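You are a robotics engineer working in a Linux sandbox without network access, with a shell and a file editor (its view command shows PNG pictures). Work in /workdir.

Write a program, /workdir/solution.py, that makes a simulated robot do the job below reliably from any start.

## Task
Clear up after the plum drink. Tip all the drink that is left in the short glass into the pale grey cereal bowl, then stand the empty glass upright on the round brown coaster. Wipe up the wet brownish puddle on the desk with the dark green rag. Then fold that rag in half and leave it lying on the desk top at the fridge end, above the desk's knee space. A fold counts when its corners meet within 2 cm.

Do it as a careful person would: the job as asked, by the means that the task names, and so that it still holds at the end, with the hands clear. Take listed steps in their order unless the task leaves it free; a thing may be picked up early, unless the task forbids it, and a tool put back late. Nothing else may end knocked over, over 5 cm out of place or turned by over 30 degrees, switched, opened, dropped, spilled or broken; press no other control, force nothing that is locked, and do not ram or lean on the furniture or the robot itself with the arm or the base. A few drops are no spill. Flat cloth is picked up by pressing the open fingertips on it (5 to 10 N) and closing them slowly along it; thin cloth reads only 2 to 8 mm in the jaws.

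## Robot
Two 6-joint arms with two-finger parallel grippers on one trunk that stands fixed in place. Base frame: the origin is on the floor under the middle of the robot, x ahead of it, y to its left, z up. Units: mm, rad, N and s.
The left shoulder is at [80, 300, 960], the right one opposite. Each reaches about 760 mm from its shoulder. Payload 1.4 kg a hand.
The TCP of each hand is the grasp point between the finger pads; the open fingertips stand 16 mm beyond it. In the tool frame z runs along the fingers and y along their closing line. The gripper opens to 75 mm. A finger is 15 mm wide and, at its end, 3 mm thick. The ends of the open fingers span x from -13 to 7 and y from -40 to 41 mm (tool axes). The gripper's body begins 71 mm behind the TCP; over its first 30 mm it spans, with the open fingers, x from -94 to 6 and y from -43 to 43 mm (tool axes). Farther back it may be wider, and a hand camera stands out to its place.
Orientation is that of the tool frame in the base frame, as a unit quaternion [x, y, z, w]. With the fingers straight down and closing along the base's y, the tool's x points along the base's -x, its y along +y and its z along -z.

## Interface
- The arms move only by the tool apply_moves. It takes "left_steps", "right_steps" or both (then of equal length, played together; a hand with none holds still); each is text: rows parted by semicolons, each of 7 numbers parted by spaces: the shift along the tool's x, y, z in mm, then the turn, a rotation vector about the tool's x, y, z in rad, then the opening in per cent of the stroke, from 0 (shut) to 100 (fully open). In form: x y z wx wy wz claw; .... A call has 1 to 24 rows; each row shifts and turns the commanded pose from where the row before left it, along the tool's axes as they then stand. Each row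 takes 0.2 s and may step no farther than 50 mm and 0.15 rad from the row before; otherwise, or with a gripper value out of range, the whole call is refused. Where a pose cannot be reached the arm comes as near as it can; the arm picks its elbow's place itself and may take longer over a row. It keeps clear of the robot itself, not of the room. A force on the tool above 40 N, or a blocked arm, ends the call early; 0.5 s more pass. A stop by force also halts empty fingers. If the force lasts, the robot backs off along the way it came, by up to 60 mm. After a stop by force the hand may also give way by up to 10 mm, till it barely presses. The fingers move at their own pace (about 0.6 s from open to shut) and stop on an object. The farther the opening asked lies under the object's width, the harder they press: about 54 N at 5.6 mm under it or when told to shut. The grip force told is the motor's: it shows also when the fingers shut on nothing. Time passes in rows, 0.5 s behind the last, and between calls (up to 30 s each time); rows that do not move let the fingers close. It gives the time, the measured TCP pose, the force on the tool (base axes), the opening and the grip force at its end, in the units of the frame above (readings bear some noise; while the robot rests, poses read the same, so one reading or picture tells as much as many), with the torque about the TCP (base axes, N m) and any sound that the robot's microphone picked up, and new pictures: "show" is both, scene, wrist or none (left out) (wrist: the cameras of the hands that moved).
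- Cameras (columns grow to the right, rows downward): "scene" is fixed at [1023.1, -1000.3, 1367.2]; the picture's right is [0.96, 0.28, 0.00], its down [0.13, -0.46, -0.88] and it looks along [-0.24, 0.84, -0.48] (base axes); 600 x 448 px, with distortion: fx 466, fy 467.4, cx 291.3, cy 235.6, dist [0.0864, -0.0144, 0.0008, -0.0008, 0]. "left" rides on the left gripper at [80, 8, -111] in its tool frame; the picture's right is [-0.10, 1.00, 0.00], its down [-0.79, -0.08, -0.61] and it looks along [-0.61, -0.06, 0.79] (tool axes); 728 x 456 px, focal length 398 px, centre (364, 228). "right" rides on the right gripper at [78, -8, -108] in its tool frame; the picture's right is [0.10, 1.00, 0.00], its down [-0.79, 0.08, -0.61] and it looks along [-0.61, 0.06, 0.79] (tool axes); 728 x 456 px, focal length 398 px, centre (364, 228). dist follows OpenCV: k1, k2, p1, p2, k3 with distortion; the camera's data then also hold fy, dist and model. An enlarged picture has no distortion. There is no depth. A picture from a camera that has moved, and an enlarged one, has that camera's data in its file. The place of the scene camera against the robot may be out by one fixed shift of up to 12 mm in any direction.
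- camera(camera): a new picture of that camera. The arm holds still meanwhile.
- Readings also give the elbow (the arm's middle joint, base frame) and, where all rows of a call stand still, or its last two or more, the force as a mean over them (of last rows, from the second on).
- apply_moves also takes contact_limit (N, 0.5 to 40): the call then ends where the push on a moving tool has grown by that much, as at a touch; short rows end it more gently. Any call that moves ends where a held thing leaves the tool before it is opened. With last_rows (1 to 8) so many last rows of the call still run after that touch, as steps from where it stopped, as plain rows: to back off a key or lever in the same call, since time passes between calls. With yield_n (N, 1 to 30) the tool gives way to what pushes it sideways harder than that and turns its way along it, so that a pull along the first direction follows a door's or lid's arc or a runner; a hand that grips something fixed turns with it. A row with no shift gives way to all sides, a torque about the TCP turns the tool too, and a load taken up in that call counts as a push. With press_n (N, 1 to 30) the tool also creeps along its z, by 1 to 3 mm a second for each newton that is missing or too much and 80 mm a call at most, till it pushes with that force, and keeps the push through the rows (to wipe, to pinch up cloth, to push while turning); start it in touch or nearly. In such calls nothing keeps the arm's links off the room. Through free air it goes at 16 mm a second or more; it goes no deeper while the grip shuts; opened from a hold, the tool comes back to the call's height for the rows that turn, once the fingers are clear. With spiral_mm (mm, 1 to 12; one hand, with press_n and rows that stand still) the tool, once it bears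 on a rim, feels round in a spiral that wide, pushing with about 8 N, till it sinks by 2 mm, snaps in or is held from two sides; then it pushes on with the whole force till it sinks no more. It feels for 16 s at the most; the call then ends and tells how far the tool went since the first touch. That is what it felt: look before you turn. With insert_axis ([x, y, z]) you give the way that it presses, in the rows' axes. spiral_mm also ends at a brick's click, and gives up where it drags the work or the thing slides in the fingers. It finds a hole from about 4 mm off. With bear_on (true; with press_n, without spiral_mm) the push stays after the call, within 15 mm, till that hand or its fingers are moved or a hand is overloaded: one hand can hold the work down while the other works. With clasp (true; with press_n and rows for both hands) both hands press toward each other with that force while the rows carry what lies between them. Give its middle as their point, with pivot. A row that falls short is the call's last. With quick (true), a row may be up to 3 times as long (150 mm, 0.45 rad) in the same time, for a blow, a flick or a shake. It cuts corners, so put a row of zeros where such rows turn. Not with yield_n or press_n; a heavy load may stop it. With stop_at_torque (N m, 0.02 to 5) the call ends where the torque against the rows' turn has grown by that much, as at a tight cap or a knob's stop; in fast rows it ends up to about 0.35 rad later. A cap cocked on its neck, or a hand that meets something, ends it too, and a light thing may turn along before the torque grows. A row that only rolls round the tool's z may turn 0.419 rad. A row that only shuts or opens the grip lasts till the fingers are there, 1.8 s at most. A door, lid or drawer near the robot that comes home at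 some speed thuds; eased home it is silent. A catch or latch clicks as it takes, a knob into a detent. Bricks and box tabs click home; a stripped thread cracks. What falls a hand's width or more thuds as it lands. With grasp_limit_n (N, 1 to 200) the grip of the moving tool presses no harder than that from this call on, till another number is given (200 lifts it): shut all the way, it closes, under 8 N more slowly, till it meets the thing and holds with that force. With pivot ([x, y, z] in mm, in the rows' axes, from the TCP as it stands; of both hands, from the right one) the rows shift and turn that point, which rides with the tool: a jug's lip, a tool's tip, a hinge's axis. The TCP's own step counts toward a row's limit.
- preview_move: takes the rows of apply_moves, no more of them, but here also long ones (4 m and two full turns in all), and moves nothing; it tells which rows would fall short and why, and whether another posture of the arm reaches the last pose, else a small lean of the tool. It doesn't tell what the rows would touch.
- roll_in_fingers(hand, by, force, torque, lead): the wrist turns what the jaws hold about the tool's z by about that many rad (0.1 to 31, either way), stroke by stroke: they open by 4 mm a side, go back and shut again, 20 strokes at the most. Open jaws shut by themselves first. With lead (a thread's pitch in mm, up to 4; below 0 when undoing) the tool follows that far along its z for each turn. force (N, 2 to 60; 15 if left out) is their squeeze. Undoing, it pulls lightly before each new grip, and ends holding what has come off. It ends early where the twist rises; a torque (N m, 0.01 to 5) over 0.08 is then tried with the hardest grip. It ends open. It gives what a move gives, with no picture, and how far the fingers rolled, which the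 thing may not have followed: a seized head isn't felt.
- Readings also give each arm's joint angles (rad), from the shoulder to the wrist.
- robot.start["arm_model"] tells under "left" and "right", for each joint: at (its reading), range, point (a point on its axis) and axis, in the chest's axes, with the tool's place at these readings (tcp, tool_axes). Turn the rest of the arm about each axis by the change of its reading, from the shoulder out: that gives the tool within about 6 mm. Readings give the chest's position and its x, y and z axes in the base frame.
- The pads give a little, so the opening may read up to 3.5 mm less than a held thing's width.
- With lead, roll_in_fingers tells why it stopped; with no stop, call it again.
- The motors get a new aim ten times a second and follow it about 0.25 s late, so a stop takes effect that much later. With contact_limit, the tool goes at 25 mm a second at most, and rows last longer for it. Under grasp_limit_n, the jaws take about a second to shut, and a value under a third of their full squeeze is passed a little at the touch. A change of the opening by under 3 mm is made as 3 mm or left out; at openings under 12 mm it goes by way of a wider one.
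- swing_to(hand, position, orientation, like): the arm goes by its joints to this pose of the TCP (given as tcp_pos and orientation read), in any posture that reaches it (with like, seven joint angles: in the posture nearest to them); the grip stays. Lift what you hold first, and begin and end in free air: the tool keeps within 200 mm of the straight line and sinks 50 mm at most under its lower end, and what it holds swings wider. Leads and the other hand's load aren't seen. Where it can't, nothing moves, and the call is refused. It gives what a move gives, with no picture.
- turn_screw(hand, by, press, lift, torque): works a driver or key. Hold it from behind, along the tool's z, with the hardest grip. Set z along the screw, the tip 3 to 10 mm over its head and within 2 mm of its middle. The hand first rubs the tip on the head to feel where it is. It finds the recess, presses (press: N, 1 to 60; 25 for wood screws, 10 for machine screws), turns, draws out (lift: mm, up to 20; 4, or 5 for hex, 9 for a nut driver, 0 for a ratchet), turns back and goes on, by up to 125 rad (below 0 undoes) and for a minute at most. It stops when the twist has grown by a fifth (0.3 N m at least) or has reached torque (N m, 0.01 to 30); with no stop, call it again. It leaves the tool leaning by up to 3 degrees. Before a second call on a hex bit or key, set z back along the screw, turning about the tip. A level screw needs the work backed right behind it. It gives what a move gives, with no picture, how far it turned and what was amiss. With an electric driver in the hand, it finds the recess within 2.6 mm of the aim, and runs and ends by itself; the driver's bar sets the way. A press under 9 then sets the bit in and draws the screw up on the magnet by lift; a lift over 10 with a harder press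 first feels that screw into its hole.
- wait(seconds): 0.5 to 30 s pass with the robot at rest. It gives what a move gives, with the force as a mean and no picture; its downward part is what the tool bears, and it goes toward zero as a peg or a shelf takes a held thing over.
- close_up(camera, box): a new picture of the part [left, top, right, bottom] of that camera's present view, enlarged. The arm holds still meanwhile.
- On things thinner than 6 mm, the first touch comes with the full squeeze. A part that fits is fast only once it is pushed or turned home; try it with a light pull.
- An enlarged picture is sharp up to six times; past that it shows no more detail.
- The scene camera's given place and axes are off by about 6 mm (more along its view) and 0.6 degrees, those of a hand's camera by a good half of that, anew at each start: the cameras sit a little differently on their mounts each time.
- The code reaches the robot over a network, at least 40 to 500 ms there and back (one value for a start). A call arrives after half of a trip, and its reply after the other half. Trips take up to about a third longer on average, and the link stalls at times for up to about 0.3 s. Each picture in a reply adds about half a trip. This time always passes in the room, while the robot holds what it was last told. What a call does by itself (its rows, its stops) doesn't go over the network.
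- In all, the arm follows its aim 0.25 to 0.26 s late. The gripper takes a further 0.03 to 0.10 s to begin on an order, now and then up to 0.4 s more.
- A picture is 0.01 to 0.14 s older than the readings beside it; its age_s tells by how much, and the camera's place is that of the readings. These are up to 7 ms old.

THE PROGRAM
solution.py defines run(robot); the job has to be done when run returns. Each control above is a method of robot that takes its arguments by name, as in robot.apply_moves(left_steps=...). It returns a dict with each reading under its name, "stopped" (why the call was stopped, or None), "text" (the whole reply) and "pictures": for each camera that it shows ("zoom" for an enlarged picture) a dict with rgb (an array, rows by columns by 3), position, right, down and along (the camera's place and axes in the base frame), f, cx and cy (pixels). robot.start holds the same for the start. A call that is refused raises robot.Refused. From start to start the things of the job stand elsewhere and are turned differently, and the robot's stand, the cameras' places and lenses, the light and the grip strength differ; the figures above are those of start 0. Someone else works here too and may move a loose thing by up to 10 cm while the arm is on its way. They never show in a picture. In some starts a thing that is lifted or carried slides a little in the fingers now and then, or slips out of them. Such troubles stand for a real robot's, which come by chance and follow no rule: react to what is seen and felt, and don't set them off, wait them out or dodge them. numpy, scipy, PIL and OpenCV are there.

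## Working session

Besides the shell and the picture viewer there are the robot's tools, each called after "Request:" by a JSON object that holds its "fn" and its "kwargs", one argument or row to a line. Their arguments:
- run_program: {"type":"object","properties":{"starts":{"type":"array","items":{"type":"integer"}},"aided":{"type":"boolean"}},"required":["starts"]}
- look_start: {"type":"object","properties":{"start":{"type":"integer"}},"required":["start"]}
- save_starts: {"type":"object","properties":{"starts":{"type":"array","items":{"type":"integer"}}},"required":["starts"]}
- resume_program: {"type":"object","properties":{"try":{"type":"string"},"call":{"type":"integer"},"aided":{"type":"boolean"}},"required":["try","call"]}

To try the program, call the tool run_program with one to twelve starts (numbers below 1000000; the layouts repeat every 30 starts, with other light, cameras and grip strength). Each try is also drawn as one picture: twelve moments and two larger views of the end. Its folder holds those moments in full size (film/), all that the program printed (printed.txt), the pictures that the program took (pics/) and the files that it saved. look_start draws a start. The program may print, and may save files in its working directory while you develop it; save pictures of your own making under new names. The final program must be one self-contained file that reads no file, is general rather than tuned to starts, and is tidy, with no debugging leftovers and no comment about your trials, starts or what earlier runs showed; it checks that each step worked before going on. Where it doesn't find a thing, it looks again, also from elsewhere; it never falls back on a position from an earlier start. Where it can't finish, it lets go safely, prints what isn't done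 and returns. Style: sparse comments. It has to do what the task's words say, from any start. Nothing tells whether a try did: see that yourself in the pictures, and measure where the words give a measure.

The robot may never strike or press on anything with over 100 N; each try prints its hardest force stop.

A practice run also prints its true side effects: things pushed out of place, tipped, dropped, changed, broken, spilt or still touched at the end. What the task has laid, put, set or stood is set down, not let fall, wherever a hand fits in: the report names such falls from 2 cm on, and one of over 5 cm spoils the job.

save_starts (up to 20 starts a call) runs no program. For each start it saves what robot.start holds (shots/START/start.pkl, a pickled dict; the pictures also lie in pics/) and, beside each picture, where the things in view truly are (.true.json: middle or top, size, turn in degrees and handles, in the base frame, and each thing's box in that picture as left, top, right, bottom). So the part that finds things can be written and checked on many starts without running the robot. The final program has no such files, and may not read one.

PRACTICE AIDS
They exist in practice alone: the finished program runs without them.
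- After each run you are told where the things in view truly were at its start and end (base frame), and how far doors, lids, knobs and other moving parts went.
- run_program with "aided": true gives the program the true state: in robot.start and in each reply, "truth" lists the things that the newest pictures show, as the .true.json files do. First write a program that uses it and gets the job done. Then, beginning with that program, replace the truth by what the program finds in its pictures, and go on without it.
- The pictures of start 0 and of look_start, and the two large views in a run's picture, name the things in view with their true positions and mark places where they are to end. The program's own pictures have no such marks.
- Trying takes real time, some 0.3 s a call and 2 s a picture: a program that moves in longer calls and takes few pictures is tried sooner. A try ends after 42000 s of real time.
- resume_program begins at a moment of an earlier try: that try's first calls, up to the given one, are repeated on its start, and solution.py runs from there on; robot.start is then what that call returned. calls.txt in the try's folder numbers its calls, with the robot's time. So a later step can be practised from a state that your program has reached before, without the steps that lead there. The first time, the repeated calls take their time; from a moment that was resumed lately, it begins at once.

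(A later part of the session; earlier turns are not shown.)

View /workdir/v/a.png

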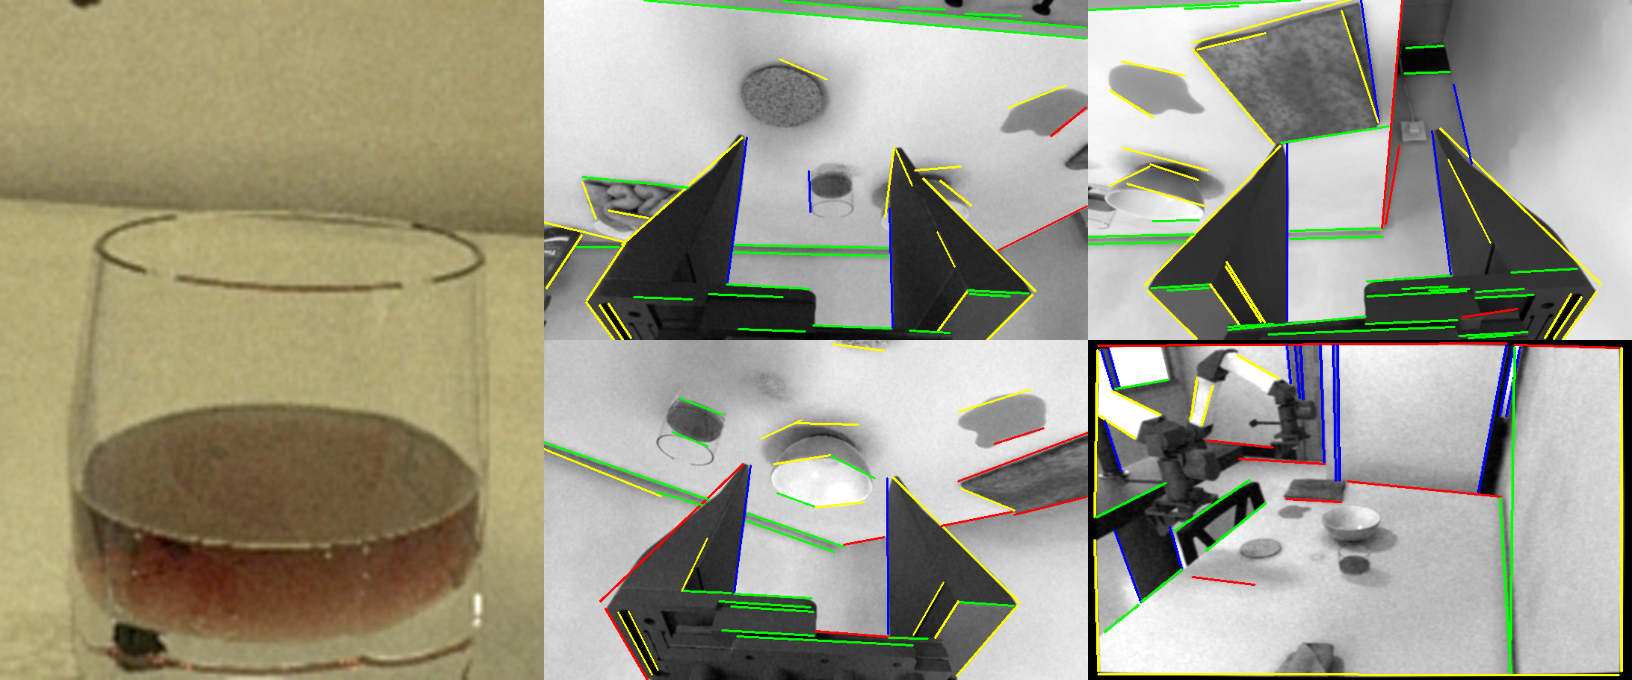

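```bash
cd /workdir; mkdir -p src; cat > src/a_base.py <<'E'
"""Pour the drink into the bowl, stand the glass on the coaster, wipe the puddle and fold the rag."""
import cv2
import numpy as np
from scipy.optimize import least_squares
from scipy.spatial.transform import Rotation

# Lengths are in mm. The arms are calibrated so that the desk top lies at DESK.
DESK = 780.0
GLASS_HEIGHT, GLASS_RIM, GLASS_BELLY = 72.0, 32.9, 35.5
BOWL_HEIGHT, BOWL_RIM = 68.8, 73.3
COASTER_HEIGHT, COASTER_RIM = 4.7, 50.2
STROKE = 75.0
FINGERTIPS = np.array([[4.0, -38.7, 16.0], [4.0, 38.7, 16.0]])
UP = np.array([0.0, 0.0, 1.0])


class Unfinished(Exception):
    pass


def rot(v):
    return Rotation.from_rotvec(v).as_matrix()


def rotvec(R):
    return Rotation.from_matrix(R).as_rotvec()


def orthonormal(M):
    u, _, vt = np.linalg.svd(M)
    return u @ vt


def length(v):
    return np.linalg.norm(v, axis=-1)


def unit(v):
    return v / (length(v)[..., None] + 1e-12)


def level(degrees):
    return np.array([np.cos(np.radians(degrees)), np.sin(np.radians(degrees)), 0.0])


def bearing(v):
    return np.degrees(np.arctan2(v[1], v[0]))


def at(point, height):
    return np.array([point[0], point[1], DESK + height])


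def aim(heading, pitch, roll=0.0):
    """Tool axes for fingers that point along heading and pitch below the level, in degrees."""
    z = level(heading) * np.cos(np.radians(pitch)) - UP * np.sin(np.radians(pitch))
    y = level(heading + 90)
    return np.c_[np.cross(y, z), y, z] @ rot(UP * np.radians(roll))


def circle(radius, n):
    t = np.arange(n) * 2 * np.pi / n
    return radius * np.c_[np.cos(t), np.sin(t), np.zeros(n)]

E
cat > src/b_arm.py <<'E'

class Arm:
    """One arm. Its poses are true ones: the readings corrected by the calibration in self.errors."""

    # joint offsets, base shift, camera shift and camera turn
    SPREAD = np.r_[np.radians([0.4, 0.3, 0.4, 3, 3, 3]), 10, 10, 10, 3.5, 3.5, 6, np.radians([0.35] * 3)]

    def __init__(self, robot, side):
        self.robot, self.side = robot, side
        start = robot.start
        model = start["arm_model"][side]
        chest, origin = np.array(start["chest axes"]).T, np.array(start["chest position"])
        self.joints = [i for i, axis in enumerate(model["axis"]) if any(axis)]
        self.zero = np.array(model["at"])[self.joints]
        self.limits = np.array(model["range"])[self.joints].T
        self.points = np.array(model["point"])[self.joints] @ chest.T + origin
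        self.axes = unit(np.array(model["axis"])[self.joints] @ chest.T)
        self.tcp = chest @ model["tcp"] + origin
        self.tool = orthonormal(chest @ np.array(model["tool_axes"]).T)
        self.errors = np.zeros(15)
        self.read(start)
        self.sent = self.raw
        self.claw = min(self.opening, STROKE)

    def read(self, reply):
        def value(name):
            return np.array(reply[f"{self.side}_{name}"], float)
        self.raw = value("tcp_pos"), Rotation.from_quat(value("orientation")).as_matrix()
        self.q = value("joint angles")[self.joints]
        self.opening, self.force = float(value("opening")), value("contact_force")

    def forward(self, q):
        R, t, points, axes = np.eye(3), np.zeros(3), [], []
        for point, axis, turn in zip(self.points, self.axes, rot(self.axes * (q - self.zero)[:, None])):
            points.append(R @ point + t)
            axes.append(R @ axis)
            t, R = t + R @ (point - turn @ point), R @ turn
        return R @ self.tcp + t, R @ self.tool, np.array(points), np.array(axes)

    def solve(self, p, R, q=None, margin=0.03):
        """Joint readings for a true pose, and how far they fall short of it."""
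        q = (self.q if q is None else q).copy()
        for _ in range(40):
            here, turned, points, axes = self.forward(q + self.errors[:6])
            miss = np.r_[p - self.errors[6:9] - here, 200 * rotvec(R @ turned.T)]
            J = np.vstack([np.cross(axes, here - points).T, 200 * axes.T])
            step = np.linalg.solve(J.T @ J + 30 * np.eye(6), J.T @ miss)
            last, q = q, np.clip(q + step / max(1, np.abs(step).max() / 0.4),
                                 self.limits[0] + margin, self.limits[1] - margin)
            if np.abs(q - last).max() < 1e-4:
                break
        return q, length(miss)

    def reaches(self, poses):
        q = self.q
        for p, R, *_ in poses:
            q, short = self.solve(p, R, q)
            if short > 2:
                return False
        return True

    def correction(self, q, errors=None):
        """The turn and shift that take a pose as read to the true one."""
        errors = self.errors if errors is None else errors
        read, true = self.forward(q), self.forward(q + errors[:6])
        turn = true[1] @ read[1].T
        return turn, true[0] + errors[6:9] - turn @ read[0]

    def true(self, raw):
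        turn, shift = self.correction(self.q)
        return turn @ raw[0] + shift, turn @ raw[1]

    @property
    def pose(self):
        return self.true(self.raw)

    @property
    def target(self):
        return self.true(self.sent)

    def rows(self, poses, step, turn):
        """Rows through true poses (p, R) or (p, R, opening), each with the command that it ends at."""
        rows, q, (p, R), claw = [], self.q, self.sent, self.claw
        for goal, axes, *opening in poses:
            q = self.solve(goal, axes, q)[0]
            fix, shift = self.correction(q)
            way, spin = fix.T @ (goal - shift) - p, rotvec(R.T @ fix.T @ axes)
            n = int(max(length(way) / step, length(spin) / turn)) + 1
            claws = np.linspace(claw, opening[0] if opening else claw, n + 1)[1:]
            for claw in claws:
                row = np.r_[R.T @ way / n, spin / n, np.clip(100 * claw / STROKE, 0, 100)]
                p, R = p + way / n, R @ rot(spin / n)
                rows.append((" ".join(f"{x:.4f}" for x in row), (p, R), claw))
        return rows

    def follow(self, poses, step=30.0, turn=0.1, rest=0, **options):
        return play({self: self.rows(poses, step, turn)}, rest, **options)

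    def go(self, p, R, *opening, **options):
        return self.follow([(p, R, *opening)], **options)

    def look(self):
        return View(self.robot.camera(camera=self.side)["pictures"][self.side], self)


def play(plan, rest=0, **options):
    """Play the rows of one or both arms together. Gives the reason for a stop, or None."""
    count = max(map(len, plan.values())) + rest
    for arm, rows in plan.items():
        _, sent, claw = rows[-1] if rows else (None, arm.sent, arm.claw)
        rows += [(f"0 0 0 0 0 0 {np.clip(100 * claw / STROKE, 0, 100):.4f}", sent, claw)] * (count - len(rows))
    for first in range(0, count, 24):
        parts = {arm: rows[first:first + 24] for arm, rows in plan.items()}
        steps = {f"{arm.side}_steps": ";".join(row[0] for row in rows) for arm, rows in parts.items()}
        reply = next(iter(plan)).robot.apply_moves(**steps, **options)
        for arm, rows in parts.items():
            arm.read(reply)
            _, arm.sent, arm.claw = rows[-1]
            if reply["stopped"]:
                arm.sent = arm.raw
        if reply["stopped"]:
            return reply["stopped"]
    return None

E
cat > src/c_view.py <<'E'

class View:
    """A hand camera's picture, with colours relative to those of the desk top."""

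    def __init__(self, picture, arm):
        self.arm, self.q, self.raw, self.opening = arm, arm.q, arm.raw, arm.opening
        self.told = (np.array(picture["position"], float),
                     orthonormal(np.c_[picture["right"], picture["down"], picture["along"]]))
        self.f, self.centre = picture["f"], np.array([picture["cx"], picture["cy"]]) - 0.5
        self.rgb = cv2.GaussianBlur(picture["rgb"].astype(np.float32), (0, 0), 0.7) + 1
        self.place()
        self.survey()

    def place(self, errors=None):
        errors = self.arm.errors if errors is None else errors
        turn, shift = self.arm.correction(self.q, errors)
        axes = turn @ self.told[1]
        self.origin, self.axes = turn @ self.told[0] + shift + axes @ errors[9:12], axes @ rot(errors[12:])
        self.tool = turn @ self.raw[0] + shift, turn @ self.raw[1]

    def survey(self):
        height, width = self.rgb.shape[:2]
        hand = np.zeros((height, width), np.uint8)
        for sign in (-1, 1):
            finger = np.array([(6, 0, 17), (6, 4, 17), (-13, 0, 17), (6, 26, -52), (-45, 26, -52), (-60, 0, -60)], float)
            finger[:, 1] = sign * (finger[:, 1] + self.opening / 2)
            cv2.fillConvexPoly(hand, cv2.convexHull(self.tool_px(finger).astype(np.int32)), 1)
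        hand[int(self.tool_px(np.array([(6, 0, -52.0)]))[0, 1]) - 12:] = 1
        hand = cv2.dilate(hand, np.ones((5, 5) if self.arm.errors.any() else (31, 31)))
        hand[:3] = hand[:, :3] = hand[:, -3:] = 1
        self.free = 1 - hand.astype(np.float32)
        pixels = np.dstack(np.meshgrid(np.arange(width), np.arange(height)))
        self.ground = self.on(pixels, DESK)
        x, y = self.ground[..., 0], self.ground[..., 1]
        self.near = (self.ray(pixels)[..., 2] < 0) & (np.abs(x - 730) < 350) & (np.abs(y + 80) < 520) & (hand == 0)
        colours = self.rgb[self.near] if self.near.any() else self.rgb.reshape(-1, 3)
        low, high = np.percentile(colours[:, 1], [70, 97])
        relative = self.rgb / np.median(colours[(colours[:, 1] >= low) & (colours[:, 1] <= high)], axis=0)
        self.light = relative[..., 1].copy()
        smooth = cv2.GaussianBlur(relative, (0, 0), 0.8)
        self.red, self.blue = (2 * (smooth[..., k] - smooth[..., 1]) / (smooth[..., k] + smooth[..., 1]) for k in (0, 2))

    def px(self, points):
        v = (points - self.origin) @ self.axes
        return self.f * v[..., :2] / np.maximum(v[..., 2:], 1) + self.centre

    def tool_px(self, points):
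        return self.px(self.tool[0] + points @ self.tool[1].T)

    def ray(self, pixels):
        v = (pixels - self.centre) / self.f
        return np.concatenate([v, np.ones_like(v[..., :1])], axis=-1) @ self.axes.T

    def on(self, pixels, z):
        ray = self.ray(pixels)
        return self.origin + ray * (z - self.origin[2]) / np.minimum(ray[..., 2:], -1e-3)

    def blobs(self, mask, least=40):
        n, labels, stats, _ = cv2.connectedComponentsWithStats((mask & self.near).astype(np.uint8))
        return [labels == k for k in range(1, n) if stats[k, cv2.CC_STAT_AREA] >= least]

    def outline(self, blob, height=0.0):
        """A blob's outline on a level plane, and which of its points are real edges and not cut-offs."""
        contours = cv2.findContours(blob.astype(np.uint8), cv2.RETR_EXTERNAL, cv2.CHAIN_APPROX_NONE)[0]
        pixels = max(contours, key=len)[:, 0]
        clear = cv2.erode(self.near.astype(np.uint8), np.ones((5, 5)))
        return self.on(pixels, DESK + height), clear[pixels[:, 1], pixels[:, 0]] > 0

    def lines(self):
        grey = cv2.GaussianBlur(self.light, (0, 0), 0.7)
        grey = np.clip(210 * grey, 0, 255).astype(np.uint8)
        found = cv2.createLineSegmentDetector(0, 0.8, 0.6, 1.0).detect(grey)[0]
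        ends = np.zeros((0, 2, 2)) if found is None else found.reshape(-1, 2, 2)
        ends = ends[length(ends[:, 0] - ends[:, 1]) > 70]
        return ends[sample(self.free, ends.mean(axis=1, keepdims=True))[:, 0] > 0.5] if len(ends) else ends


def sample(image, pixels):
    return cv2.remap(image, pixels.astype(np.float32), None, cv2.INTER_LINEAR)


def area_and_middle(outline):
    m = cv2.moments(outline[:, :2].astype(np.float32))
    return m["m00"], np.array([m["m10"], m["m01"]]) / max(m["m00"], 1e-6)


def ring_score(view, kind, centres, gap):
    """How well a level ring at each of these centres fits the rim of the glass, bowl or coaster."""
    ring = circle({"glass": GLASS_RIM, "bowl": BOWL_RIM, "coaster": COASTER_RIM}[kind], 48)
    pixels = view.px(centres[:, None] + ring)
    tangent = unit(np.roll(pixels, -1, axis=1) - np.roll(pixels, 1, axis=1))
    out = gap * np.dstack([-tangent[..., 1], tangent[..., 0]])

    def step(image):
        return sample(image, pixels - out) - sample(image, pixels + out)
    if kind == "glass":
        sides = np.minimum(sample(view.light, pixels - 1.6 * out), sample(view.light, pixels + 1.6 * out))
        fit = np.tanh((sides - sample(view.light, pixels)) / 0.12)
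    elif kind == "bowl":
        far = unit(centres - view.origin)[:, :2] @ ring[:, :2].T > -10
        tinted = sample(view.blue, pixels - 2 * out) > 0.04
        fit = np.tanh(np.where(far, step(view.blue) / 0.08, tinted * step(view.light) / 0.15))
    else:
        fit = np.tanh(step(view.red) / 0.2) * (sample(view.blue, pixels - 2 * out) < -0.08)
    seen = sample(view.free, pixels) > 0.99
    return (fit * seen).sum(axis=1) / np.maximum(seen.sum(axis=1), 0.7 * len(ring))


def grid(*spans):
    return np.stack(np.meshgrid(*[np.arange(-half, half + step / 2, step) for half, step in spans]), -1).reshape(-1, 3)


def fit_ring(view, kind, guesses, free_height):
    """The best centre for a rim among or near these guesses, and its score."""
    scores = np.concatenate([ring_score(view, kind, part, 2.2) for part in np.array_split(guesses, len(guesses) // 8000 + 1)])
    centre = guesses[scores.argmax()]
    for size, gap in ((1.5, 2.0), (0.6, 1.6), (0.25, 1.4)):
        along = unit(centre - view.origin)
        across = unit(np.cross(along, UP))
        if free_height:
            moves = grid((4 * size, size), (4 * size, size), (16 * size, 4 * size)) @ np.array([across, np.cross(along, across), along])
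        else:
            moves = grid((6 * size, size), (8 * size, size), (0, 1)) @ np.array([across, np.cross(UP, across), UP])
        scores = ring_score(view, kind, centre + moves, gap)
        centre = centre + moves[scores.argmax()]
    return centre, scores.max()


def find_rim(view, kind, near=None, free_height=False):
    """The centre of the rim of the glass, bowl or coaster, or None."""
    height = {"glass": GLASS_HEIGHT, "bowl": BOWL_HEIGHT, "coaster": COASTER_HEIGHT}[kind]
    if kind == "glass":
        drinks = [b for b in view.blobs(view.red > 0.2) if is_drink(view, b)]
        seeds = [view.on(np.argwhere(b).mean(axis=0)[::-1], DESK + 22) for b in drinks] + ([] if near is None else [near])
        moves = grid((30, 2), (22, 2), (8 * free_height, 8))
    else:
        seeds, moves = [(690, -200)], grid((260, 5), (380, 5), (0, 1))
    if not seeds:
        return None
    centre, score = fit_ring(view, kind, np.vstack([at(seed, height) + moves for seed in seeds]), free_height)
    view.score = score
    return centre if score > 0.35 else None


def is_drink(view, blob):
    return np.percentile(view.red[blob], 80) > 0.27 and np.median(view.blue[blob] / view.red[blob]) > -0.55


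def stains(view):
    """Outlines of the smooth brown patches that lie flat on the desk."""
    found = []
    for blob in view.blobs((view.red > 0.115) & (view.light > 0.4)):
        core = cv2.erode(blob.astype(np.uint8), np.ones((5, 5))) > 0
        if core.any() and np.median(view.red[core]) < 0.29:
            found.append(view.outline(blob))
    return found


def find_puddle(view):
    """The middle of the puddle, if all of it is in view."""
    whole = [area_and_middle(points) for points, real in stains(view) if real.all()]
    area, middle = max(whole, key=lambda found: found[0], default=(0, None))
    return at(middle, 0) if area > 1000 else None

E
cat > src/d_calib.py <<'E'

def fingertip_pixels(views):
    """Where the two open fingertips show. They alone stay dark in all the views."""
    light = np.sort([view.light for view in views], axis=0)[-2]
    expected = views[0].tool_px(FINGERTIPS)
    tips = []
    for u, v in expected.astype(int):
        window = cv2.resize(light[v - 40:v + 50, u - 45:u + 45], None, fx=4, fy=4, interpolation=cv2.INTER_CUBIC)
        limit = (np.percentile(window, 5) + np.percentile(window, 60)) / 2
        _, labels = cv2.connectedComponents((window < limit).astype(np.uint8))
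        finger = np.argwhere(labels == np.bincount(labels[-1][labels[-1] > 0], minlength=2).argmax())
        if not len(finger):
            raise Unfinished("a hand camera does not show the fingertips")
        end = finger[finger[:, 0] <= finger[:, 0].min() + 6]
        tips.append((np.array([end[:, 1].mean(), end[:, 0].min()]) + 0.5) / 4 - 0.5 + [u - 45, v - 40])
    return np.array(tips)


def calibrate(views):
    """Fit the arms' errors to the fingertips, the room's straight edges and the things seen in several views."""
    arms = list(views)
    every = [view for arm in arms for view in views[arm]]
    tips = {arm: fingertip_pixels(views[arm]) for arm in arms}
    lines = [view.lines() for view in every]
    sightings, marks = [], {}

    def misfit(x, tolerance):
        errors = {arm: x[15 * k:15 * k + 15] * Arm.SPREAD for k, arm in enumerate(arms)}
        spots = {name: mark + np.r_[shift, 0] for (name, mark), shift in zip(marks.items(), x[15 * len(arms):].reshape(-1, 2))}
        terms = []
        for view, ends in zip(every, lines):
            view.place(errors[view.arm])
            normals = unit(np.cross(view.ray(ends[:, 0]), view.ray(ends[:, 1])))
            terms.append(np.take_along_axis(normals, np.abs(normals).argmin(axis=1)[:, None], 1)[:, 0] * length(ends[:, 0] - ends[:, 1]))
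        for view, name, pixel, distance in sightings:
            terms.append((view.px(spots[name]) - pixel) / 1.2)
            if name != "puddle":
                terms.append([(length(spots[name] - view.origin) / distance - 1) / 0.012])
        terms = np.concatenate(terms) / tolerance
        terms = np.sign(terms) * np.sqrt(2 * np.log1p(terms ** 2 / 2)) * min(tolerance, 2)
        ends = [(views[arm][0].tool_px(FINGERTIPS) - tips[arm]).ravel() / 0.8 for arm in arms]
        return np.concatenate([terms, *ends, x[:15 * len(arms)]])

    def adjust(tolerances):
        x = np.concatenate([arm.errors / Arm.SPREAD for arm in arms] + [np.zeros(2 * len(marks))])
        for tolerance in tolerances:
            x = least_squares(misfit, x, args=(tolerance,), method="lm", max_nfev=12 * len(x)).x
        for k, arm in enumerate(arms):
            arm.errors = x[15 * k:15 * k + 15] * Arm.SPREAD
        for view in every:
            view.place()
            view.survey()

    adjust([8, 3, 1])
    for tolerances in ([6, 2, 1], [2, 1]):
        found = [(view, name, find_puddle(view) if name == "puddle" else find_rim(view, name, free_height=True))
                 for view in every for name in ("glass", "bowl", "coaster", "puddle")]
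        found = [(view, name, spot) for view, name, spot in found if spot is not None]
        sightings[:] = [(view, name, view.px(spot), length(spot - view.origin)) for view, name, spot in found]
        for name, height in dict(glass=GLASS_HEIGHT, bowl=BOWL_HEIGHT, coaster=COASTER_HEIGHT, puddle=0).items():
            spots = [spot for _, seen, spot in found if seen == name]
            if spots:
                marks[name] = at(np.median(spots, axis=0), height)
        adjust(tolerances)

E
cat > build.sh <<'E'
#!/bin/sh
cd /workdir; cat src/*.py > core.py
E
chmod +x build.sh; ./build.sh
cat > t8.py <<'E'
import pickle,sys,time
from core import *
import core
np.set_printoptions(suppress=True,linewidth=200)
class Fake: pass
def load(run,pick=None):
    log=pickle.load(open(run+'/log.pkl','rb')); rb=Fake(); rb.start=log[0]['start']
    arms={s:Arm(rb,s) for s in('right','left')}; V=[]
    for e in log[1:]:
        if e['r']['pictures']:
            a=arms[e['side']]; a.read(e['r']); V.append(View(e['r']['pictures'][e['side']],a))
    return arms,V,{t['name']:t for t in rb.start['truth']}
if __name__=='__main__':
  for run in sys.argv[1:]:
    arms,V,T=load(run); t=time.time()
    pick=[0,2,8,9,12,15,17,23,24,25]
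    calibrate({a:[V[i] for i in pick if V[i].arm is a] for a in arms.values()}); print(run,time.time()-t)
    for a in arms.values(): print(a.side,np.round(np.degrees(a.errors[:6]),1),np.round(a.errors[6:12],1),np.round(np.degrees(a.errors[12:]),2))
    ref=pickle.load(open(run+'/ba.pkl','rb'))[0]; ims=[]
    for v,o in zip(V,ref):
        v.place();v.survey(); s=''
        for k,n in(('glass','short glass'),('bowl','cereal bowl'),('coaster','coaster')):
            v.score=0;c=find_rim(v,k); s+=' %s %.2f %-13s'%(k[0],v.score,'' if c is None else np.round(c[:2]-T[n]['centre'][:2]))
        p=find_puddle(v)
        if run==sys.argv[1]: print(v.arm.side[0],'cam err %-16s'%np.round(v.origin-(o['p']+o['dp']+rot(o['dw'])@(v.told[0]-o['p']))),'%.1f'%np.degrees(length(rotvec(v.axes@(rot(o['dw'])@v.told[1]).T))),s,None if p is None else np.round(p[:2]))
    for i in (1,16):
        v=V[i];ims.append(np.clip(v.rgb*1.8*(1+v.free[...,None]*np.array([0,0,.0])+(1-v.free[...,None])*np.array([1.5,0,0])),0,255).astype(np.uint8))
    cv2.imwrite('v/a.png',np.hstack(ims)[...,::-1])
E
python3 t8.py runs/006_start1 runs/006_start3 runs/005_start0
```

```text
runs/006_start1 18.946584701538086
right [ 0.  -0.  -0.2  0.2 -2.   0.9] [-6.5 -5.8  2.4 -2.7 -2.   2.1] [ 0.14 -0.08  0.15]
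left [ 0.   0.1  0.   3.8 -0.1 -1.2] [ 6.5  5.8 -3.7  0.8 -0.5  1.6] [-0.05 -0.08  0.04]
r cam err [-3.  1.  3.]    0.6  g 0.63 [-7.  0.]     b 0.37 [  30. -485.] c 0.69 [-6.  1.]     [ 553. -328.]
r cam err [-1.  1.  3.]    0.6  g 0.56 [-6.  1.]     b 0.60 [-7.  1.]     c 0.67 [-4.  2.]     [547.  23.]
r cam err [-2.  3.  3.]    0.6  g 0.67 [-5.  5.]     b 0.82 [-6.  4.]     c 0.22               None
r cam err [-2.  2.  3.]    0.5  g 0.00               b 0.76 [-4.  2.]     c 0.26               None
r cam err [-2.  2.  4.]    0.5  g 0.00               b 0.75 [1. 6.]       c 0.24               None
r cam err [-2.  2.  4.]    0.5  g 0.61 [3. 4.]       b 0.61 [3. 7.]       c 0.22               None
r cam err [-1.  0.  4.]    0.7  g 0.13               b 0.61 [20. 13.]     c 0.17               [ 816. -223.]
r cam err [-2. -0.  3.]    0.5  g 0.00               b 0.74 [-3.  2.]     c 0.35 [-3.  1.]     None
r cam err [-3.  5.  4.]    0.5  g 0.71 [-3.  8.]     b 0.74 [-5.  8.]     c 0.22               [545.  30.]
r cam err [-3. -0.  2.]    0.3  g 0.76 [-3. -0.]     b 0.21               c 0.68 [-4.  0.]     [ 550. -330.]
r cam err [-2.  5.  4.]    0.8  g 0.74 [-4.  8.]     b 0.83 [-6.  8.]     c 0.21               [543.  30.]
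r cam err [-3.  2.  4.]    0.4  g 0.00               b 0.72 [-2.  3.]     c 0.21               None
r cam err [-4.  3.  4.]    0.7  g 0.72 [-5.  6.]     b 0.70 [-6.  7.]     c 0.22               [544.  27.]
r cam err [-2.  1.  3.]    0.6  g 0.57 [-5.  2.]     b 0.59 [-6.  1.]     c 0.67 [-4.  2.]     [546.  24.]
r cam err [-2.  0.  4.]    0.6  g 0.42 [-7.  0.]     b 0.58 [-9. -3.]     c 0.69 [-5.  1.]     [ 553. -325.]
l cam err [-4.  6. -1.]    0.2  g -0.00               b 0.16               c 0.20               [542.  27.]
l cam err [-4.  5. -2.]    0.3  g 0.73 [-11.   9.]   b 0.14               c 0.29               [543.  25.]
l cam err [-3.  4. -2.]    0.2  g 0.80 [-7.  8.]     b 0.36 [-9.  8.]     c 0.25               [545.  24.]
l cam err [-3.  3. -2.]    0.2  g 0.28               b 0.26               c 0.37 [203.  48.]   [546.  23.]
l cam err [-4.  4. -1.]    0.2  g 0.73 [-5.  3.]     b 0.60 [-7.  4.]     c 0.24               [ 765. -316.]
l cam err [-4.  4. -3.]    0.2  g 0.00               b 0.24               c 0.34               [544.  25.]
l cam err [-4.  3. -2.]    0.3  g -0.05               b 0.49 [   1. -366.] c 0.36 [220.  74.]   [ 787. -347.]
l cam err [-5.  2. -3.]    0.3  g 0.28               b 0.74 [-9.  3.]     c 0.31               [545.  22.]
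l cam err [-3.  7. -1.]    0.5  g 0.61 [-2.  5.]     b 0.66 [-6.  7.]     c 0.34               None
l cam err [-4.  8. -1.]    0.7  g 0.00               b 0.67 [-6.  6.]     c 0.05               None
l cam err [-5.  2. -3.]    0.4  g 0.71 [-7.  1.]     b 0.63 [-11.   3.]   c 0.68 [-7.  4.]     None
l cam err [-4.  4. -2.]    0.2  g 0.43 [-8.  7.]     b 0.67 [-9.  7.]     c 0.22               None
l cam err [-4.  6. -2.]    0.2  g 0.71 [-7.  9.]     b 0.17               c 0.24               [545.  26.]
runs/006_start3 15.213137149810791
right [-0.  -0.1 -0.3 -2.3  0.5 -0.4] [-5.  -2.8  3.8 -3.1  2.1  7.2] [0.32 0.08 0.13]
left [-0.   0.1  0.1 -0.7 -1.2  0. ] [ 5.   2.8 -0.6  1.5  0.3  8. ] [0.14 0.4  0.16]
runs/005_start0 17.802507877349854
right [-0.3 -0.1 -0.3 -0.6  1.5 -2.7] [ 16.2 -24.2   0.5  -1.2   5.2  -7.7] [ 0.22 -0.05  0.05]
left [-0.2 -0.1 -0.  -9.  -2.5 -2. ] [-16.2  24.2 -17.2  -0.1  -1.2   4.3] [-0.08 -0.13  0.17]
```

View /workdir/v/a.png

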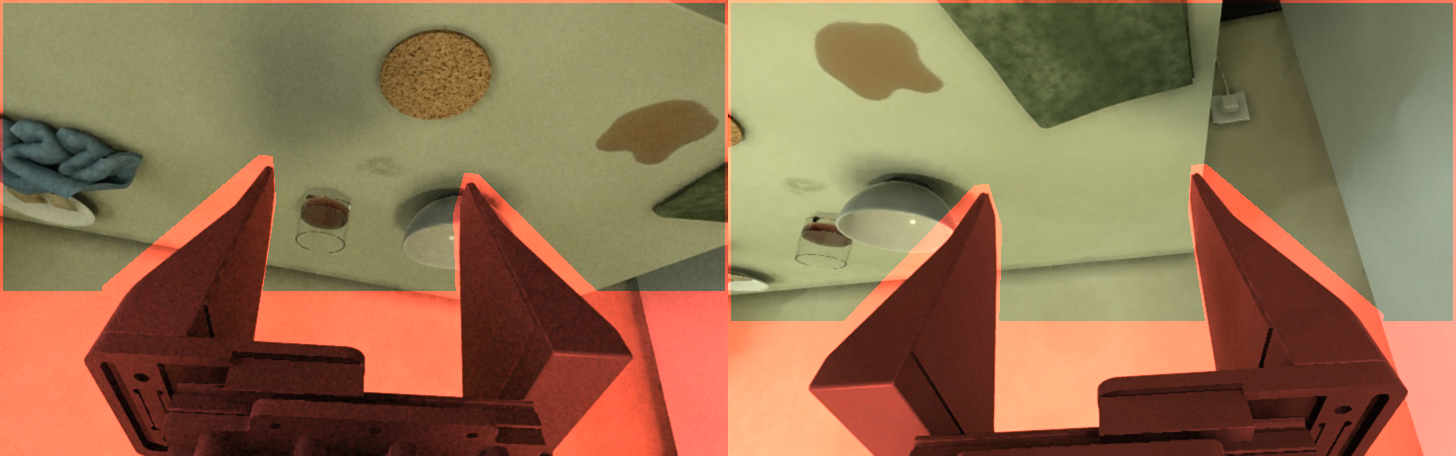

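```bash
cd /workdir; cat > t9.py <<'E'
from t8 import *
arms,V,T=load('runs/006_start1')
R=[(430,-320,1010,0,72,0),(470,-300,1040,15,62,0),(520,-200,980,25,60,-35),(520,-320,980,5,58,40),(500,-330,930,0,50,0),(470,-120,990,30,66,0),(450,-380,960,25,66,-20)]
L=[(420,250,1010,-10,72,0),(450,170,1030,-25,62,0),(470,60,980,-35,62,35),(480,140,980,-15,58,-40),(450,120,920,-20,66,0),(430,20,980,-40,70,-20),(500,200,960,-30,65,50)]
for a,P in((arms['right'],R),(arms['left'],L)):
    a.q=a.zero
    for p in P:
        q,e=a.solve(np.array(p[:3],float),aim(*p[3:])); print(p,np.round(q,2),round(e,1))
E
python3 t9.py
cat > exp.py <<'E'
import pickle
from core import *
import core
np.set_printoptions(suppress=True,linewidth=200,precision=1)
def note(*a):
    with open('notes.txt','a') as f: print(*a,file=f)
class Spy:
    """records every reply"""
    def __init__(s,robot): s.r=robot; s.start=robot.start; s.Refused=robot.Refused; s.log=[dict(start=robot.start)]; s.last=robot.start
    def __getattr__(s,n):
        def f(**kw):
            r=getattr(s.r,n)(**kw); s.log.append(dict(call=n,kw=kw,r=r))
            if 'time' in r: s.last=r
            if r.get('truth'): s.truth={t['name']:t for t in r['truth']}
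            if r['stopped']: note('  STOP',len(s.log)-1,r['stopped'][:150])
            return r
        return f
    def save(s): pickle.dump(s.log,open('log.pkl','wb'))
E
cat > solution.py <<'E'
import sys; sys.path.insert(0,'/workdir')
from exp import *
R=[(430,-320,1010,0,72,0),(450,-380,960,25,66,-20),(500,-330,930,0,50,0),(520,-320,980,5,58,40),(470,-300,1040,15,62,0),(520,-200,980,25,60,-35),(470,-120,990,30,66,0)]
L=[(420,250,1010,-10,72,0),(480,140,980,-15,58,-40),(430,20,980,-40,70,-20),(450,120,920,-20,66,0),(470,60,980,-35,62,35),(450,170,1030,-25,62,0),(500,200,960,-30,65,50)]
def run(robot):
    robot=Spy(robot); r,l=Arm(robot,'right'),Arm(robot,'left')
    for a,b in zip(R,L):
        play({r:r.rows([(np.array(a[:3],float),aim(*a[3:]))],35,.13),l:l.rows([(np.array(b[:3],float),aim(*b[3:]))],35,.13)},rest=5)
        robot.camera(camera='right');robot.camera(camera='left')
    robot.save()
E
```

```text
(430, -320, 1010, 0, 72, 0) [-0.06  0.26  1.4   1.17  1.55 -0.05] 0.0
(470, -300, 1040, 15, 62, 0) [-0.03  0.28  1.29  1.1   1.44 -0.26] 0.0
(520, -200, 980, 25, 60, -35) [ 0.25  0.41  1.38  0.83  1.48 -0.78] 0.0
(520, -320, 980, 5, 58, 40) [-0.13  0.37  1.45  0.77  1.46  0.51] 0.0
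(500, -330, 930, 0, 50, 0) [-0.08  0.23  1.88  0.33  1.52 -0.06] 0.0
(470, -120, 990, 30, 66, 0) [ 0.41  0.47  1.21  1.04  1.52 -0.11] 0.0
(450, -380, 960, 25, 66, -20) [-0.22  0.26  1.61  0.93  1.32 -0.96] 0.0
(420, 250, 1010, -10, 72, 0) [ 0.14  0.23  1.44  1.16  1.56 -0.04] 0.0
(450, 170, 1030, -25, 62, 0) [ 0.31  0.27  1.35  1.04  1.51 -0.11] 0.0
(470, 60, 980, -35, 62, 35) [ 0.58  0.48  1.28  0.9   1.56 -0.64] 0.0
(480, 140, 980, -15, 58, -40) [0.31 0.3  1.56 0.73 1.59 0.74] 0.0
(450, 120, 920, -20, 66, 0) [0.44 0.41 1.59 0.73 1.61 0.08] 0.0
(430, 20, 980, -40, 70, -20) [0.61 0.62 1.01 1.16 1.54 0.27] 0.0
(500, 200, 960, -30, 65, 50) [ 0.27  0.38  1.5   0.85  1.47 -1.1 ] 0.0
```

Request:
{"fn": "run_program", "kwargs": {
  "starts": [1,5,9,10,13,16,25,38],
  "aided": true
}}

```text
start 1: the program ran to its end; ended at 26 s after 21 calls; force stops 0; side effects: none; picture: runs/007_start1/film.png
truly, at the start (base frame, mm): short glass middle [720.0, -245.0, 816.0], turned -60.0 degrees; cereal bowl middle [753.0, -79.0, 814.0], turned 91.0 degrees; coaster middle [552.0, -328.0, 783.0], turned -77.0 degrees; green rag middle [553.0, 209.0, 787.0], its own corners [[446.0, 281.0, 783.0], [449.0, 266.0, 790.0], [626.0, 300.0, 790.0], [625.0, 303.0, 783.0]], 53% lying open; desk top fridge end top [790.0, -90.0, 780.0], turned -90.0 degrees; wide desk drawer middle [652.0, -76.0, 670.0], slid to 0.0 (shut 0.0, open 340.0)
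truly, at the end (base frame, mm): short glass middle [720.0, -245.0, 816.0], turned -60.0 degrees; cereal bowl middle [753.0, -79.0, 814.0], turned 91.0 degrees; coaster middle [552.0, -328.0, 783.0], turned -77.0 degrees; green rag middle [553.0, 209.0, 787.0], its own corners [[446.0, 281.0, 783.0], [449.0, 266.0, 790.0], [626.0, 300.0, 790.0], [625.0, 303.0, 783.0]], 53% lying open; desk top fridge end top [790.0, -90.0, 780.0], turned -90.0 degrees; wide desk drawer middle [652.0, -76.0, 670.0], slid to 0.0 (shut 0.0, open 340.0)
truly, parts that move: wide desk drawer slides from 0 (shut) to 340 (open) mm: 0 at the start, 0 to 0 on the way, 0 at the end

start 5: the program ran to its end; ended at 22 s after 21 calls; force stops 0; side effects: none; picture: runs/007_start5/film.png
truly, at the start (base frame, mm): short glass middle [751.0, -376.0, 816.0], turned 174.0 degrees; cereal bowl middle [723.0, -160.0, 814.0], turned -1.0 degrees; coaster middle [513.0, -287.0, 783.0], turned 13.0 degrees; green rag middle [553.0, 159.0, 787.0], its own corners [[446.0, 231.0, 783.0], [449.0, 216.0, 790.0], [626.0, 250.0, 790.0], [625.0, 253.0, 783.0]], 53% lying open; desk top fridge end top [790.0, -140.0, 780.0], turned -90.0 degrees; wide desk drawer middle [652.0, -126.0, 670.0], slid to 0.0 (shut 0.0, open 340.0)
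truly, at the end (base frame, mm): short glass middle [751.0, -376.0, 816.0], turned 174.0 degrees; cereal bowl middle [723.0, -160.0, 814.0], turned -1.0 degrees; coaster middle [513.0, -287.0, 783.0], turned 13.0 degrees; green rag middle [553.0, 159.0, 787.0], its own corners [[446.0, 231.0, 783.0], [449.0, 216.0, 790.0], [626.0, 250.0, 790.0], [625.0, 253.0, 783.0]], 53% lying open; desk top fridge end top [790.0, -140.0, 780.0], turned -90.0 degrees; wide desk drawer middle [652.0, -126.0, 670.0], slid to 0.0 (shut 0.0, open 340.0)
truly, parts that move: wide desk drawer slides from 0 (shut) to 340 (open) mm: 0 at the start, 0 to 0 on the way, 0 at the end

start 9: the program ran to its end; ended at 29 s after 21 calls; force stops 0; side effects: none; picture: runs/007_start9/film.png
truly, at the start (base frame, mm): short glass middle [691.0, -312.0, 816.0], turned 169.0 degrees; cereal bowl middle [703.0, -137.0, 814.0], turned 54.0 degrees; coaster middle [501.0, -240.0, 783.0], turned 168.0 degrees; green rag middle [553.0, 259.0, 787.0], its own corners [[446.0, 331.0, 783.0], [449.0, 316.0, 790.0], [626.0, 350.0, 790.0], [625.0, 353.0, 783.0]], 53% lying open; desk top fridge end top [790.0, -40.0, 780.0], turned -90.0 degrees; wide desk drawer middle [652.0, -26.0, 670.0], slid to 0.0 (shut 0.0, open 340.0)
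truly, at the end (base frame, mm): short glass middle [691.0, -312.0, 816.0], turned 169.0 degrees; cereal bowl middle [703.0, -137.0, 814.0], turned 54.0 degrees; coaster middle [501.0, -240.0, 783.0], turned 168.0 degrees; green rag middle [553.0, 259.0, 787.0], its own corners [[446.0, 331.0, 783.0], [449.0, 316.0, 790.0], [626.0, 350.0, 790.0], [625.0, 353.0, 783.0]], 53% lying open; desk top fridge end top [790.0, -40.0, 780.0], turned -90.0 degrees; wide desk drawer middle [652.0, -26.0, 670.0], slid to 0.0 (shut 0.0, open 340.0)
truly, parts that move: wide desk drawer slides from 0 (shut) to 340 (open) mm: 0 at the start, 0 to 0 on the way, 0 at the end; top desk drawer slides from 0 (shut) to 340 (open) mm: 0 at the start, 0 to 0 on the way, 0 at the end

start 10: the program ran to its end; ended at 22 s after 21 calls; force stops 0; side effects: none; picture: runs/007_start10/film.png
truly, at the start (base frame, mm): short glass middle [762.0, -409.0, 816.0], turned -149.0 degrees; cereal bowl middle [659.0, -160.0, 814.0], turned -177.0 degrees; coaster middle [518.0, -395.0, 783.0], turned 114.0 degrees; green rag middle [553.0, 159.0, 787.0], its own corners [[446.0, 231.0, 783.0], [449.0, 216.0, 790.0], [626.0, 250.0, 790.0], [625.0, 253.0, 783.0]], 53% lying open; desk top fridge end top [790.0, -140.0, 780.0], turned -90.0 degrees; top desk drawer middle [656.0, -719.0, 672.0], slid to 0.0 (shut 0.0, open 340.0)
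truly, at the end (base frame, mm): short glass middle [762.0, -409.0, 816.0], turned -149.0 degrees; cereal bowl middle [659.0, -160.0, 814.0], turned -177.0 degrees; coaster middle [518.0, -395.0, 783.0], turned 114.0 degrees; green rag middle [553.0, 159.0, 787.0], its own corners [[446.0, 231.0, 783.0], [449.0, 216.0, 790.0], [626.0, 250.0, 790.0], [625.0, 253.0, 783.0]], 53% lying open; desk top fridge end top [790.0, -140.0, 780.0], turned -90.0 degrees; wide desk drawer middle [652.0, -126.0, 670.0], slid to 0.0 (shut 0.0, open 340.0)
truly, parts that move: top desk drawer slides from 0 (shut) to 340 (open) mm: 0 at the start, 0 to 0 on the way, 0 at the end; wide desk drawer slides from 0 (shut) to 340 (open) mm: 0 at the start, 0 to 0 on the way, 0 at the end

start 13: the program ran to its end; ended at 22 s after 21 calls; force stops 0; side effects: none; picture: runs/007_start13/film.png
truly, at the start (base frame, mm): short glass middle [732.0, -284.0, 816.0], turned -122.0 degrees; cereal bowl middle [758.0, -107.0, 814.0], turned 30.0 degrees; coaster middle [579.0, -323.0, 783.0], turned 106.0 degrees; green rag middle [603.0, 209.0, 787.0], its own corners [[496.0, 281.0, 783.0], [499.0, 266.0, 790.0], [676.0, 300.0, 790.0], [675.0, 303.0, 783.0]], 53% lying open; desk top fridge end top [840.0, -90.0, 780.0], turned -90.0 degrees; wide desk drawer middle [702.0, -76.0, 670.0], slid to 0.0 (shut 0.0, open 340.0)
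truly, at the end (base frame, mm): short glass middle [732.0, -284.0, 816.0], turned -122.0 degrees; cereal bowl middle [758.0, -107.0, 814.0], turned 30.0 degrees; coaster middle [579.0, -323.0, 783.0], turned 106.0 degrees; green rag middle [603.0, 209.0, 787.0], its own corners [[496.0, 281.0, 783.0], [499.0, 266.0, 790.0], [676.0, 300.0, 790.0], [675.0, 303.0, 783.0]], 53% lying open; desk top fridge end top [840.0, -90.0, 780.0], turned -90.0 degrees; wide desk drawer middle [702.0, -76.0, 670.0], slid to 0.0 (shut 0.0, open 340.0)
truly, parts that move: wide desk drawer slides from 0 (shut) to 340 (open) mm: 0 at the start, 0 to 0 on the way, 0 at the end

start 16: the program ran to its end; ended at 25 s after 21 calls; force stops 0; side effects: none; picture: runs/007_start16/film.png
truly, at the start (base frame, mm): short glass middle [726.0, -208.0, 816.0], turned -177.0 degrees; cereal bowl middle [736.0, 3.0, 814.0], turned -106.0 degrees; coaster middle [510.0, -160.0, 783.0], turned 147.0 degrees; green rag middle [553.0, 259.0, 787.0], its own corners [[446.0, 331.0, 783.0], [449.0, 316.0, 790.0], [626.0, 350.0, 790.0], [625.0, 353.0, 783.0]], 53% lying open; desk top fridge end top [790.0, -40.0, 780.0], turned -90.0 degrees; wide desk drawer middle [652.0, -26.0, 670.0], slid to 0.0 (shut 0.0, open 340.0)
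truly, at the end (base frame, mm): short glass middle [726.0, -208.0, 816.0], turned -177.0 degrees; cereal bowl middle [736.0, 3.0, 814.0], turned -106.0 degrees; coaster middle [510.0, -160.0, 783.0], turned 147.0 degrees; green rag middle [553.0, 259.0, 787.0], its own corners [[446.0, 331.0, 783.0], [449.0, 316.0, 790.0], [626.0, 350.0, 790.0], [625.0, 353.0, 783.0]], 53% lying open; desk top fridge end top [790.0, -40.0, 780.0], turned -90.0 degrees; wide desk drawer middle [652.0, -26.0, 670.0], slid to 0.0 (shut 0.0, open 340.0)
truly, parts that move: wide desk drawer slides from 0 (shut) to 340 (open) mm: 0 at the start, 0 to 0 on the way, 0 at the end; top desk drawer slides from 0 (shut) to 340 (open) mm: 0 at the start, 0 to 0 on the way, 0 at the end

start 25: the program ran to its end; ended at 30 s after 21 calls; force stops 0; side effects: none; picture: runs/007_start25/film.png
truly, at the start (base frame, mm): short glass middle [788.0, -341.0, 816.0], turned -50.0 degrees; cereal bowl middle [682.0, -147.0, 814.0], turned -125.0 degrees; coaster middle [549.0, -369.0, 783.0], turned -68.0 degrees; green rag middle [553.0, 209.0, 787.0], its own corners [[446.0, 281.0, 783.0], [449.0, 266.0, 790.0], [626.0, 300.0, 790.0], [625.0, 303.0, 783.0]], 53% lying open; desk top fridge end top [790.0, -90.0, 780.0], turned -90.0 degrees; wide desk drawer middle [652.0, -76.0, 670.0], slid to 0.0 (shut 0.0, open 340.0)
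truly, at the end (base frame, mm): short glass middle [788.0, -341.0, 816.0], turned -50.0 degrees; cereal bowl middle [682.0, -147.0, 814.0], turned -125.0 degrees; coaster middle [549.0, -369.0, 783.0], turned -68.0 degrees; green rag middle [553.0, 209.0, 787.0], its own corners [[446.0, 281.0, 783.0], [449.0, 266.0, 790.0], [626.0, 300.0, 790.0], [625.0, 303.0, 783.0]], 53% lying open; desk top fridge end top [790.0, -90.0, 780.0], turned -90.0 degrees; wide desk drawer middle [652.0, -76.0, 670.0], slid to 0.0 (shut 0.0, open 340.0)
truly, parts that move: wide desk drawer slides from 0 (shut) to 340 (open) mm: 0 at the start, 0 to 0 on the way, 0 at the end

start 38: the program ran to its end; ended at 23 s after 21 calls; force stops 0; side effects: none; picture: runs/007_start38/film.png
truly, at the start (base frame, mm): short glass middle [806.0, -302.0, 816.0], turned 132.0 degrees; cereal bowl middle [800.0, -113.0, 814.0], turned 151.0 degrees; coaster middle [560.0, -284.0, 783.0], turned 13.0 degrees; green rag middle [553.0, 209.0, 787.0], its own corners [[446.0, 281.0, 783.0], [449.0, 266.0, 790.0], [626.0, 300.0, 790.0], [625.0, 303.0, 783.0]], 53% lying open; wide desk drawer middle [652.0, -76.0, 670.0], slid to 0.0 (shut 0.0, open 340.0)
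truly, at the end (base frame, mm): short glass middle [806.0, -302.0, 816.0], turned 132.0 degrees; cereal bowl middle [800.0, -113.0, 814.0], turned 151.0 degrees; coaster middle [560.0, -284.0, 783.0], turned 13.0 degrees; green rag middle [553.0, 209.0, 787.0], its own corners [[446.0, 281.0, 783.0], [449.0, 266.0, 790.0], [626.0, 300.0, 790.0], [625.0, 303.0, 783.0]], 53% lying open; wide desk drawer middle [652.0, -76.0, 670.0], slid to 0.0 (shut 0.0, open 340.0)
truly, parts that move: wide desk drawer slides from 0 (shut) to 340 (open) mm: 0 at the start, 0 to 0 on the way, 0 at the end
```

```bash
cd /workdir; cat > ld.py <<'E'
import pickle,sys,time
from core import *
import core
np.set_printoptions(suppress=True,linewidth=200)
class Fake: pass
def load(run):
    log=pickle.load(open(run+'/log.pkl','rb')); rb=Fake(); rb.start=log[0]['start']
    arms={s:Arm(rb,s) for s in('right','left')}; V=[]
    for i,e in enumerate(log[1:]):
        for s,a in arms.items():
            if s+'_tcp_pos' in e['r']: a.read(e['r'])
            if s in e['r'].get('pictures',{}): V.append(View(e['r']['pictures'][s],a)); V[-1].call=i+1
    return arms,V,{t['name']:t for t in rb.start.get('truth',[])},log
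E
cat > t10.py <<'E'
from ld import *
for s in (1,5,9,10,13,16,25,38):
    arms,V,T,log=load(f'runs/007_start{s}')
    if s==1: print(log[2]['r'].keys(),log[2]['r']['text'][:200])
    rows={}
    for v in V:
        for b in v.blobs(v.red>.115,300):
            core_=cv2.erode(b.astype(np.uint8),np.ones((7,7)))>0
            if core_.sum()<30: continue
            pts,real=v.outline(b); A,m=area_and_middle(pts)
            ref={'G':T['short glass']['centre'][:2],'C':T['coaster']['centre'][:2],'P':np.array(T['green rag']['centre'][:2])+[0,-190]}
            k=min(ref,key=lambda k:length(m-ref[k])); 
            if length(m-ref[k])>130: k='?'
            tex=np.std((v.light-cv2.GaussianBlur(v.light,(0,0),2.5))[core_])/np.mean(v.light[core_])
            rows.setdefault(k,[]).append([np.median(v.red[core_]),np.median(v.blue[core_]),np.median(v.light[core_]),tex])
    print(s,'; '.join('%s n%d %s..%s'%(k,len(r),np.round(np.min(r,0),2),np.round(np.max(r,0),2)) for k,r in sorted(rows.items())))
    if s==38:
        ims=[cv2.resize((np.clip(v.rgb/130,0,1)*255).astype(np.uint8)[:360][::-1,::-1],None,fx=.42,fy=.42,interpolation=cv2.INTER_AREA) for v in V[::2]+V[1::2]]
        ims+=[ims[0]*0]
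        cv2.imwrite('v/a.png',np.vstack([np.hstack(ims[i:i+5]) for i in(0,5,10)])[...,::-1])
E
python3 t10.py
```

```text
dict_keys(['stopped', 'text', 'taken', 'truth', 'pictures']) taken
1 ? n2 [ 0.29 -0.1   0.34  0.09]..[ 0.32 -0.09  0.35  0.11]; C n9 [ 0.25 -0.31  0.52  0.06]..[ 0.26 -0.25  0.64  0.09]; G n7 [ 0.3  -0.2   0.29  0.06]..[ 0.39 -0.16  0.33  0.1 ]; P n11 [ 0.17 -0.25  0.51  0.02]..[ 0.21 -0.18  0.68  0.02]
5 C n5 [ 0.25 -0.3   0.61  0.07]..[ 0.26 -0.26  0.73  0.1 ]; G n5 [ 0.3  -0.17  0.29  0.08]..[ 0.37 -0.15  0.34  0.11]; P n10 [ 0.19 -0.22  0.6   0.01]..[ 0.21 -0.19  0.66  0.03]
9 C n8 [ 0.26 -0.31  0.63  0.08]..[ 0.27 -0.27  0.74  0.12]; G n7 [ 0.29 -0.21  0.27  0.07]..[ 0.43 -0.11  0.34  0.21]; P n10 [ 0.18 -0.23  0.45  0.01]..[ 0.21 -0.18  0.66  0.03]
10 ? n2 [ 0.29 -0.15  0.33  0.07]..[ 0.33 -0.15  0.36  0.12]; C n8 [ 0.25 -0.31  0.53  0.05]..[ 0.26 -0.26  0.74  0.09]; G n5 [ 0.23 -0.16  0.3   0.07]..[ 0.36 -0.07  0.4   0.18]; P n10 [ 0.19 -0.22  0.59  0.01]..[ 0.21 -0.18  0.65  0.02]
13 ? n3 [ 0.25 -0.26  0.34  0.06]..[ 0.28 -0.07  0.64  0.14]; C n7 [ 0.25 -0.3   0.5   0.08]..[ 0.26 -0.25  0.73  0.09]; G n5 [ 0.31 -0.18  0.3   0.06]..[ 0.39 -0.14  0.33  0.1 ]; P n11 [ 0.19 -0.23  0.5   0.01]..[ 0.22 -0.18  0.66  0.02]
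16 C n11 [ 0.25 -0.3   0.7   0.08]..[ 0.27 -0.25  0.77  0.11]; G n12 [ 0.29 -0.17  0.3   0.06]..[ 0.37 -0.07  0.4   0.14]; P n11 [ 0.18 -0.21  0.46  0.01]..[ 0.2  -0.18  0.64  0.03]
25 ? n1 [ 0.24 -0.08  0.36  0.16]..[ 0.24 -0.08  0.36  0.16]; C n8 [ 0.25 -0.33  0.49  0.05]..[ 0.27 -0.25  0.71  0.08]; G n6 [ 0.27 -0.23  0.28  0.07]..[ 0.44 -0.14  0.34  0.1 ]; P n11 [ 0.17 -0.26  0.48  0.01]..[ 0.22 -0.17  0.66  0.01]
38 ? n1 [ 0.27 -0.12  0.32  0.17]..[ 0.27 -0.12  0.32  0.17]; C n9 [ 0.25 -0.31  0.57  0.06]..[ 0.28 -0.26  0.72  0.11]; G n5 [ 0.29 -0.18  0.29  0.09]..[ 0.37 -0.13  0.33  0.14]; P n10 [ 0.19 -0.24  0.49  0.01]..[ 0.22 -0.19  0.65  0.02]
```

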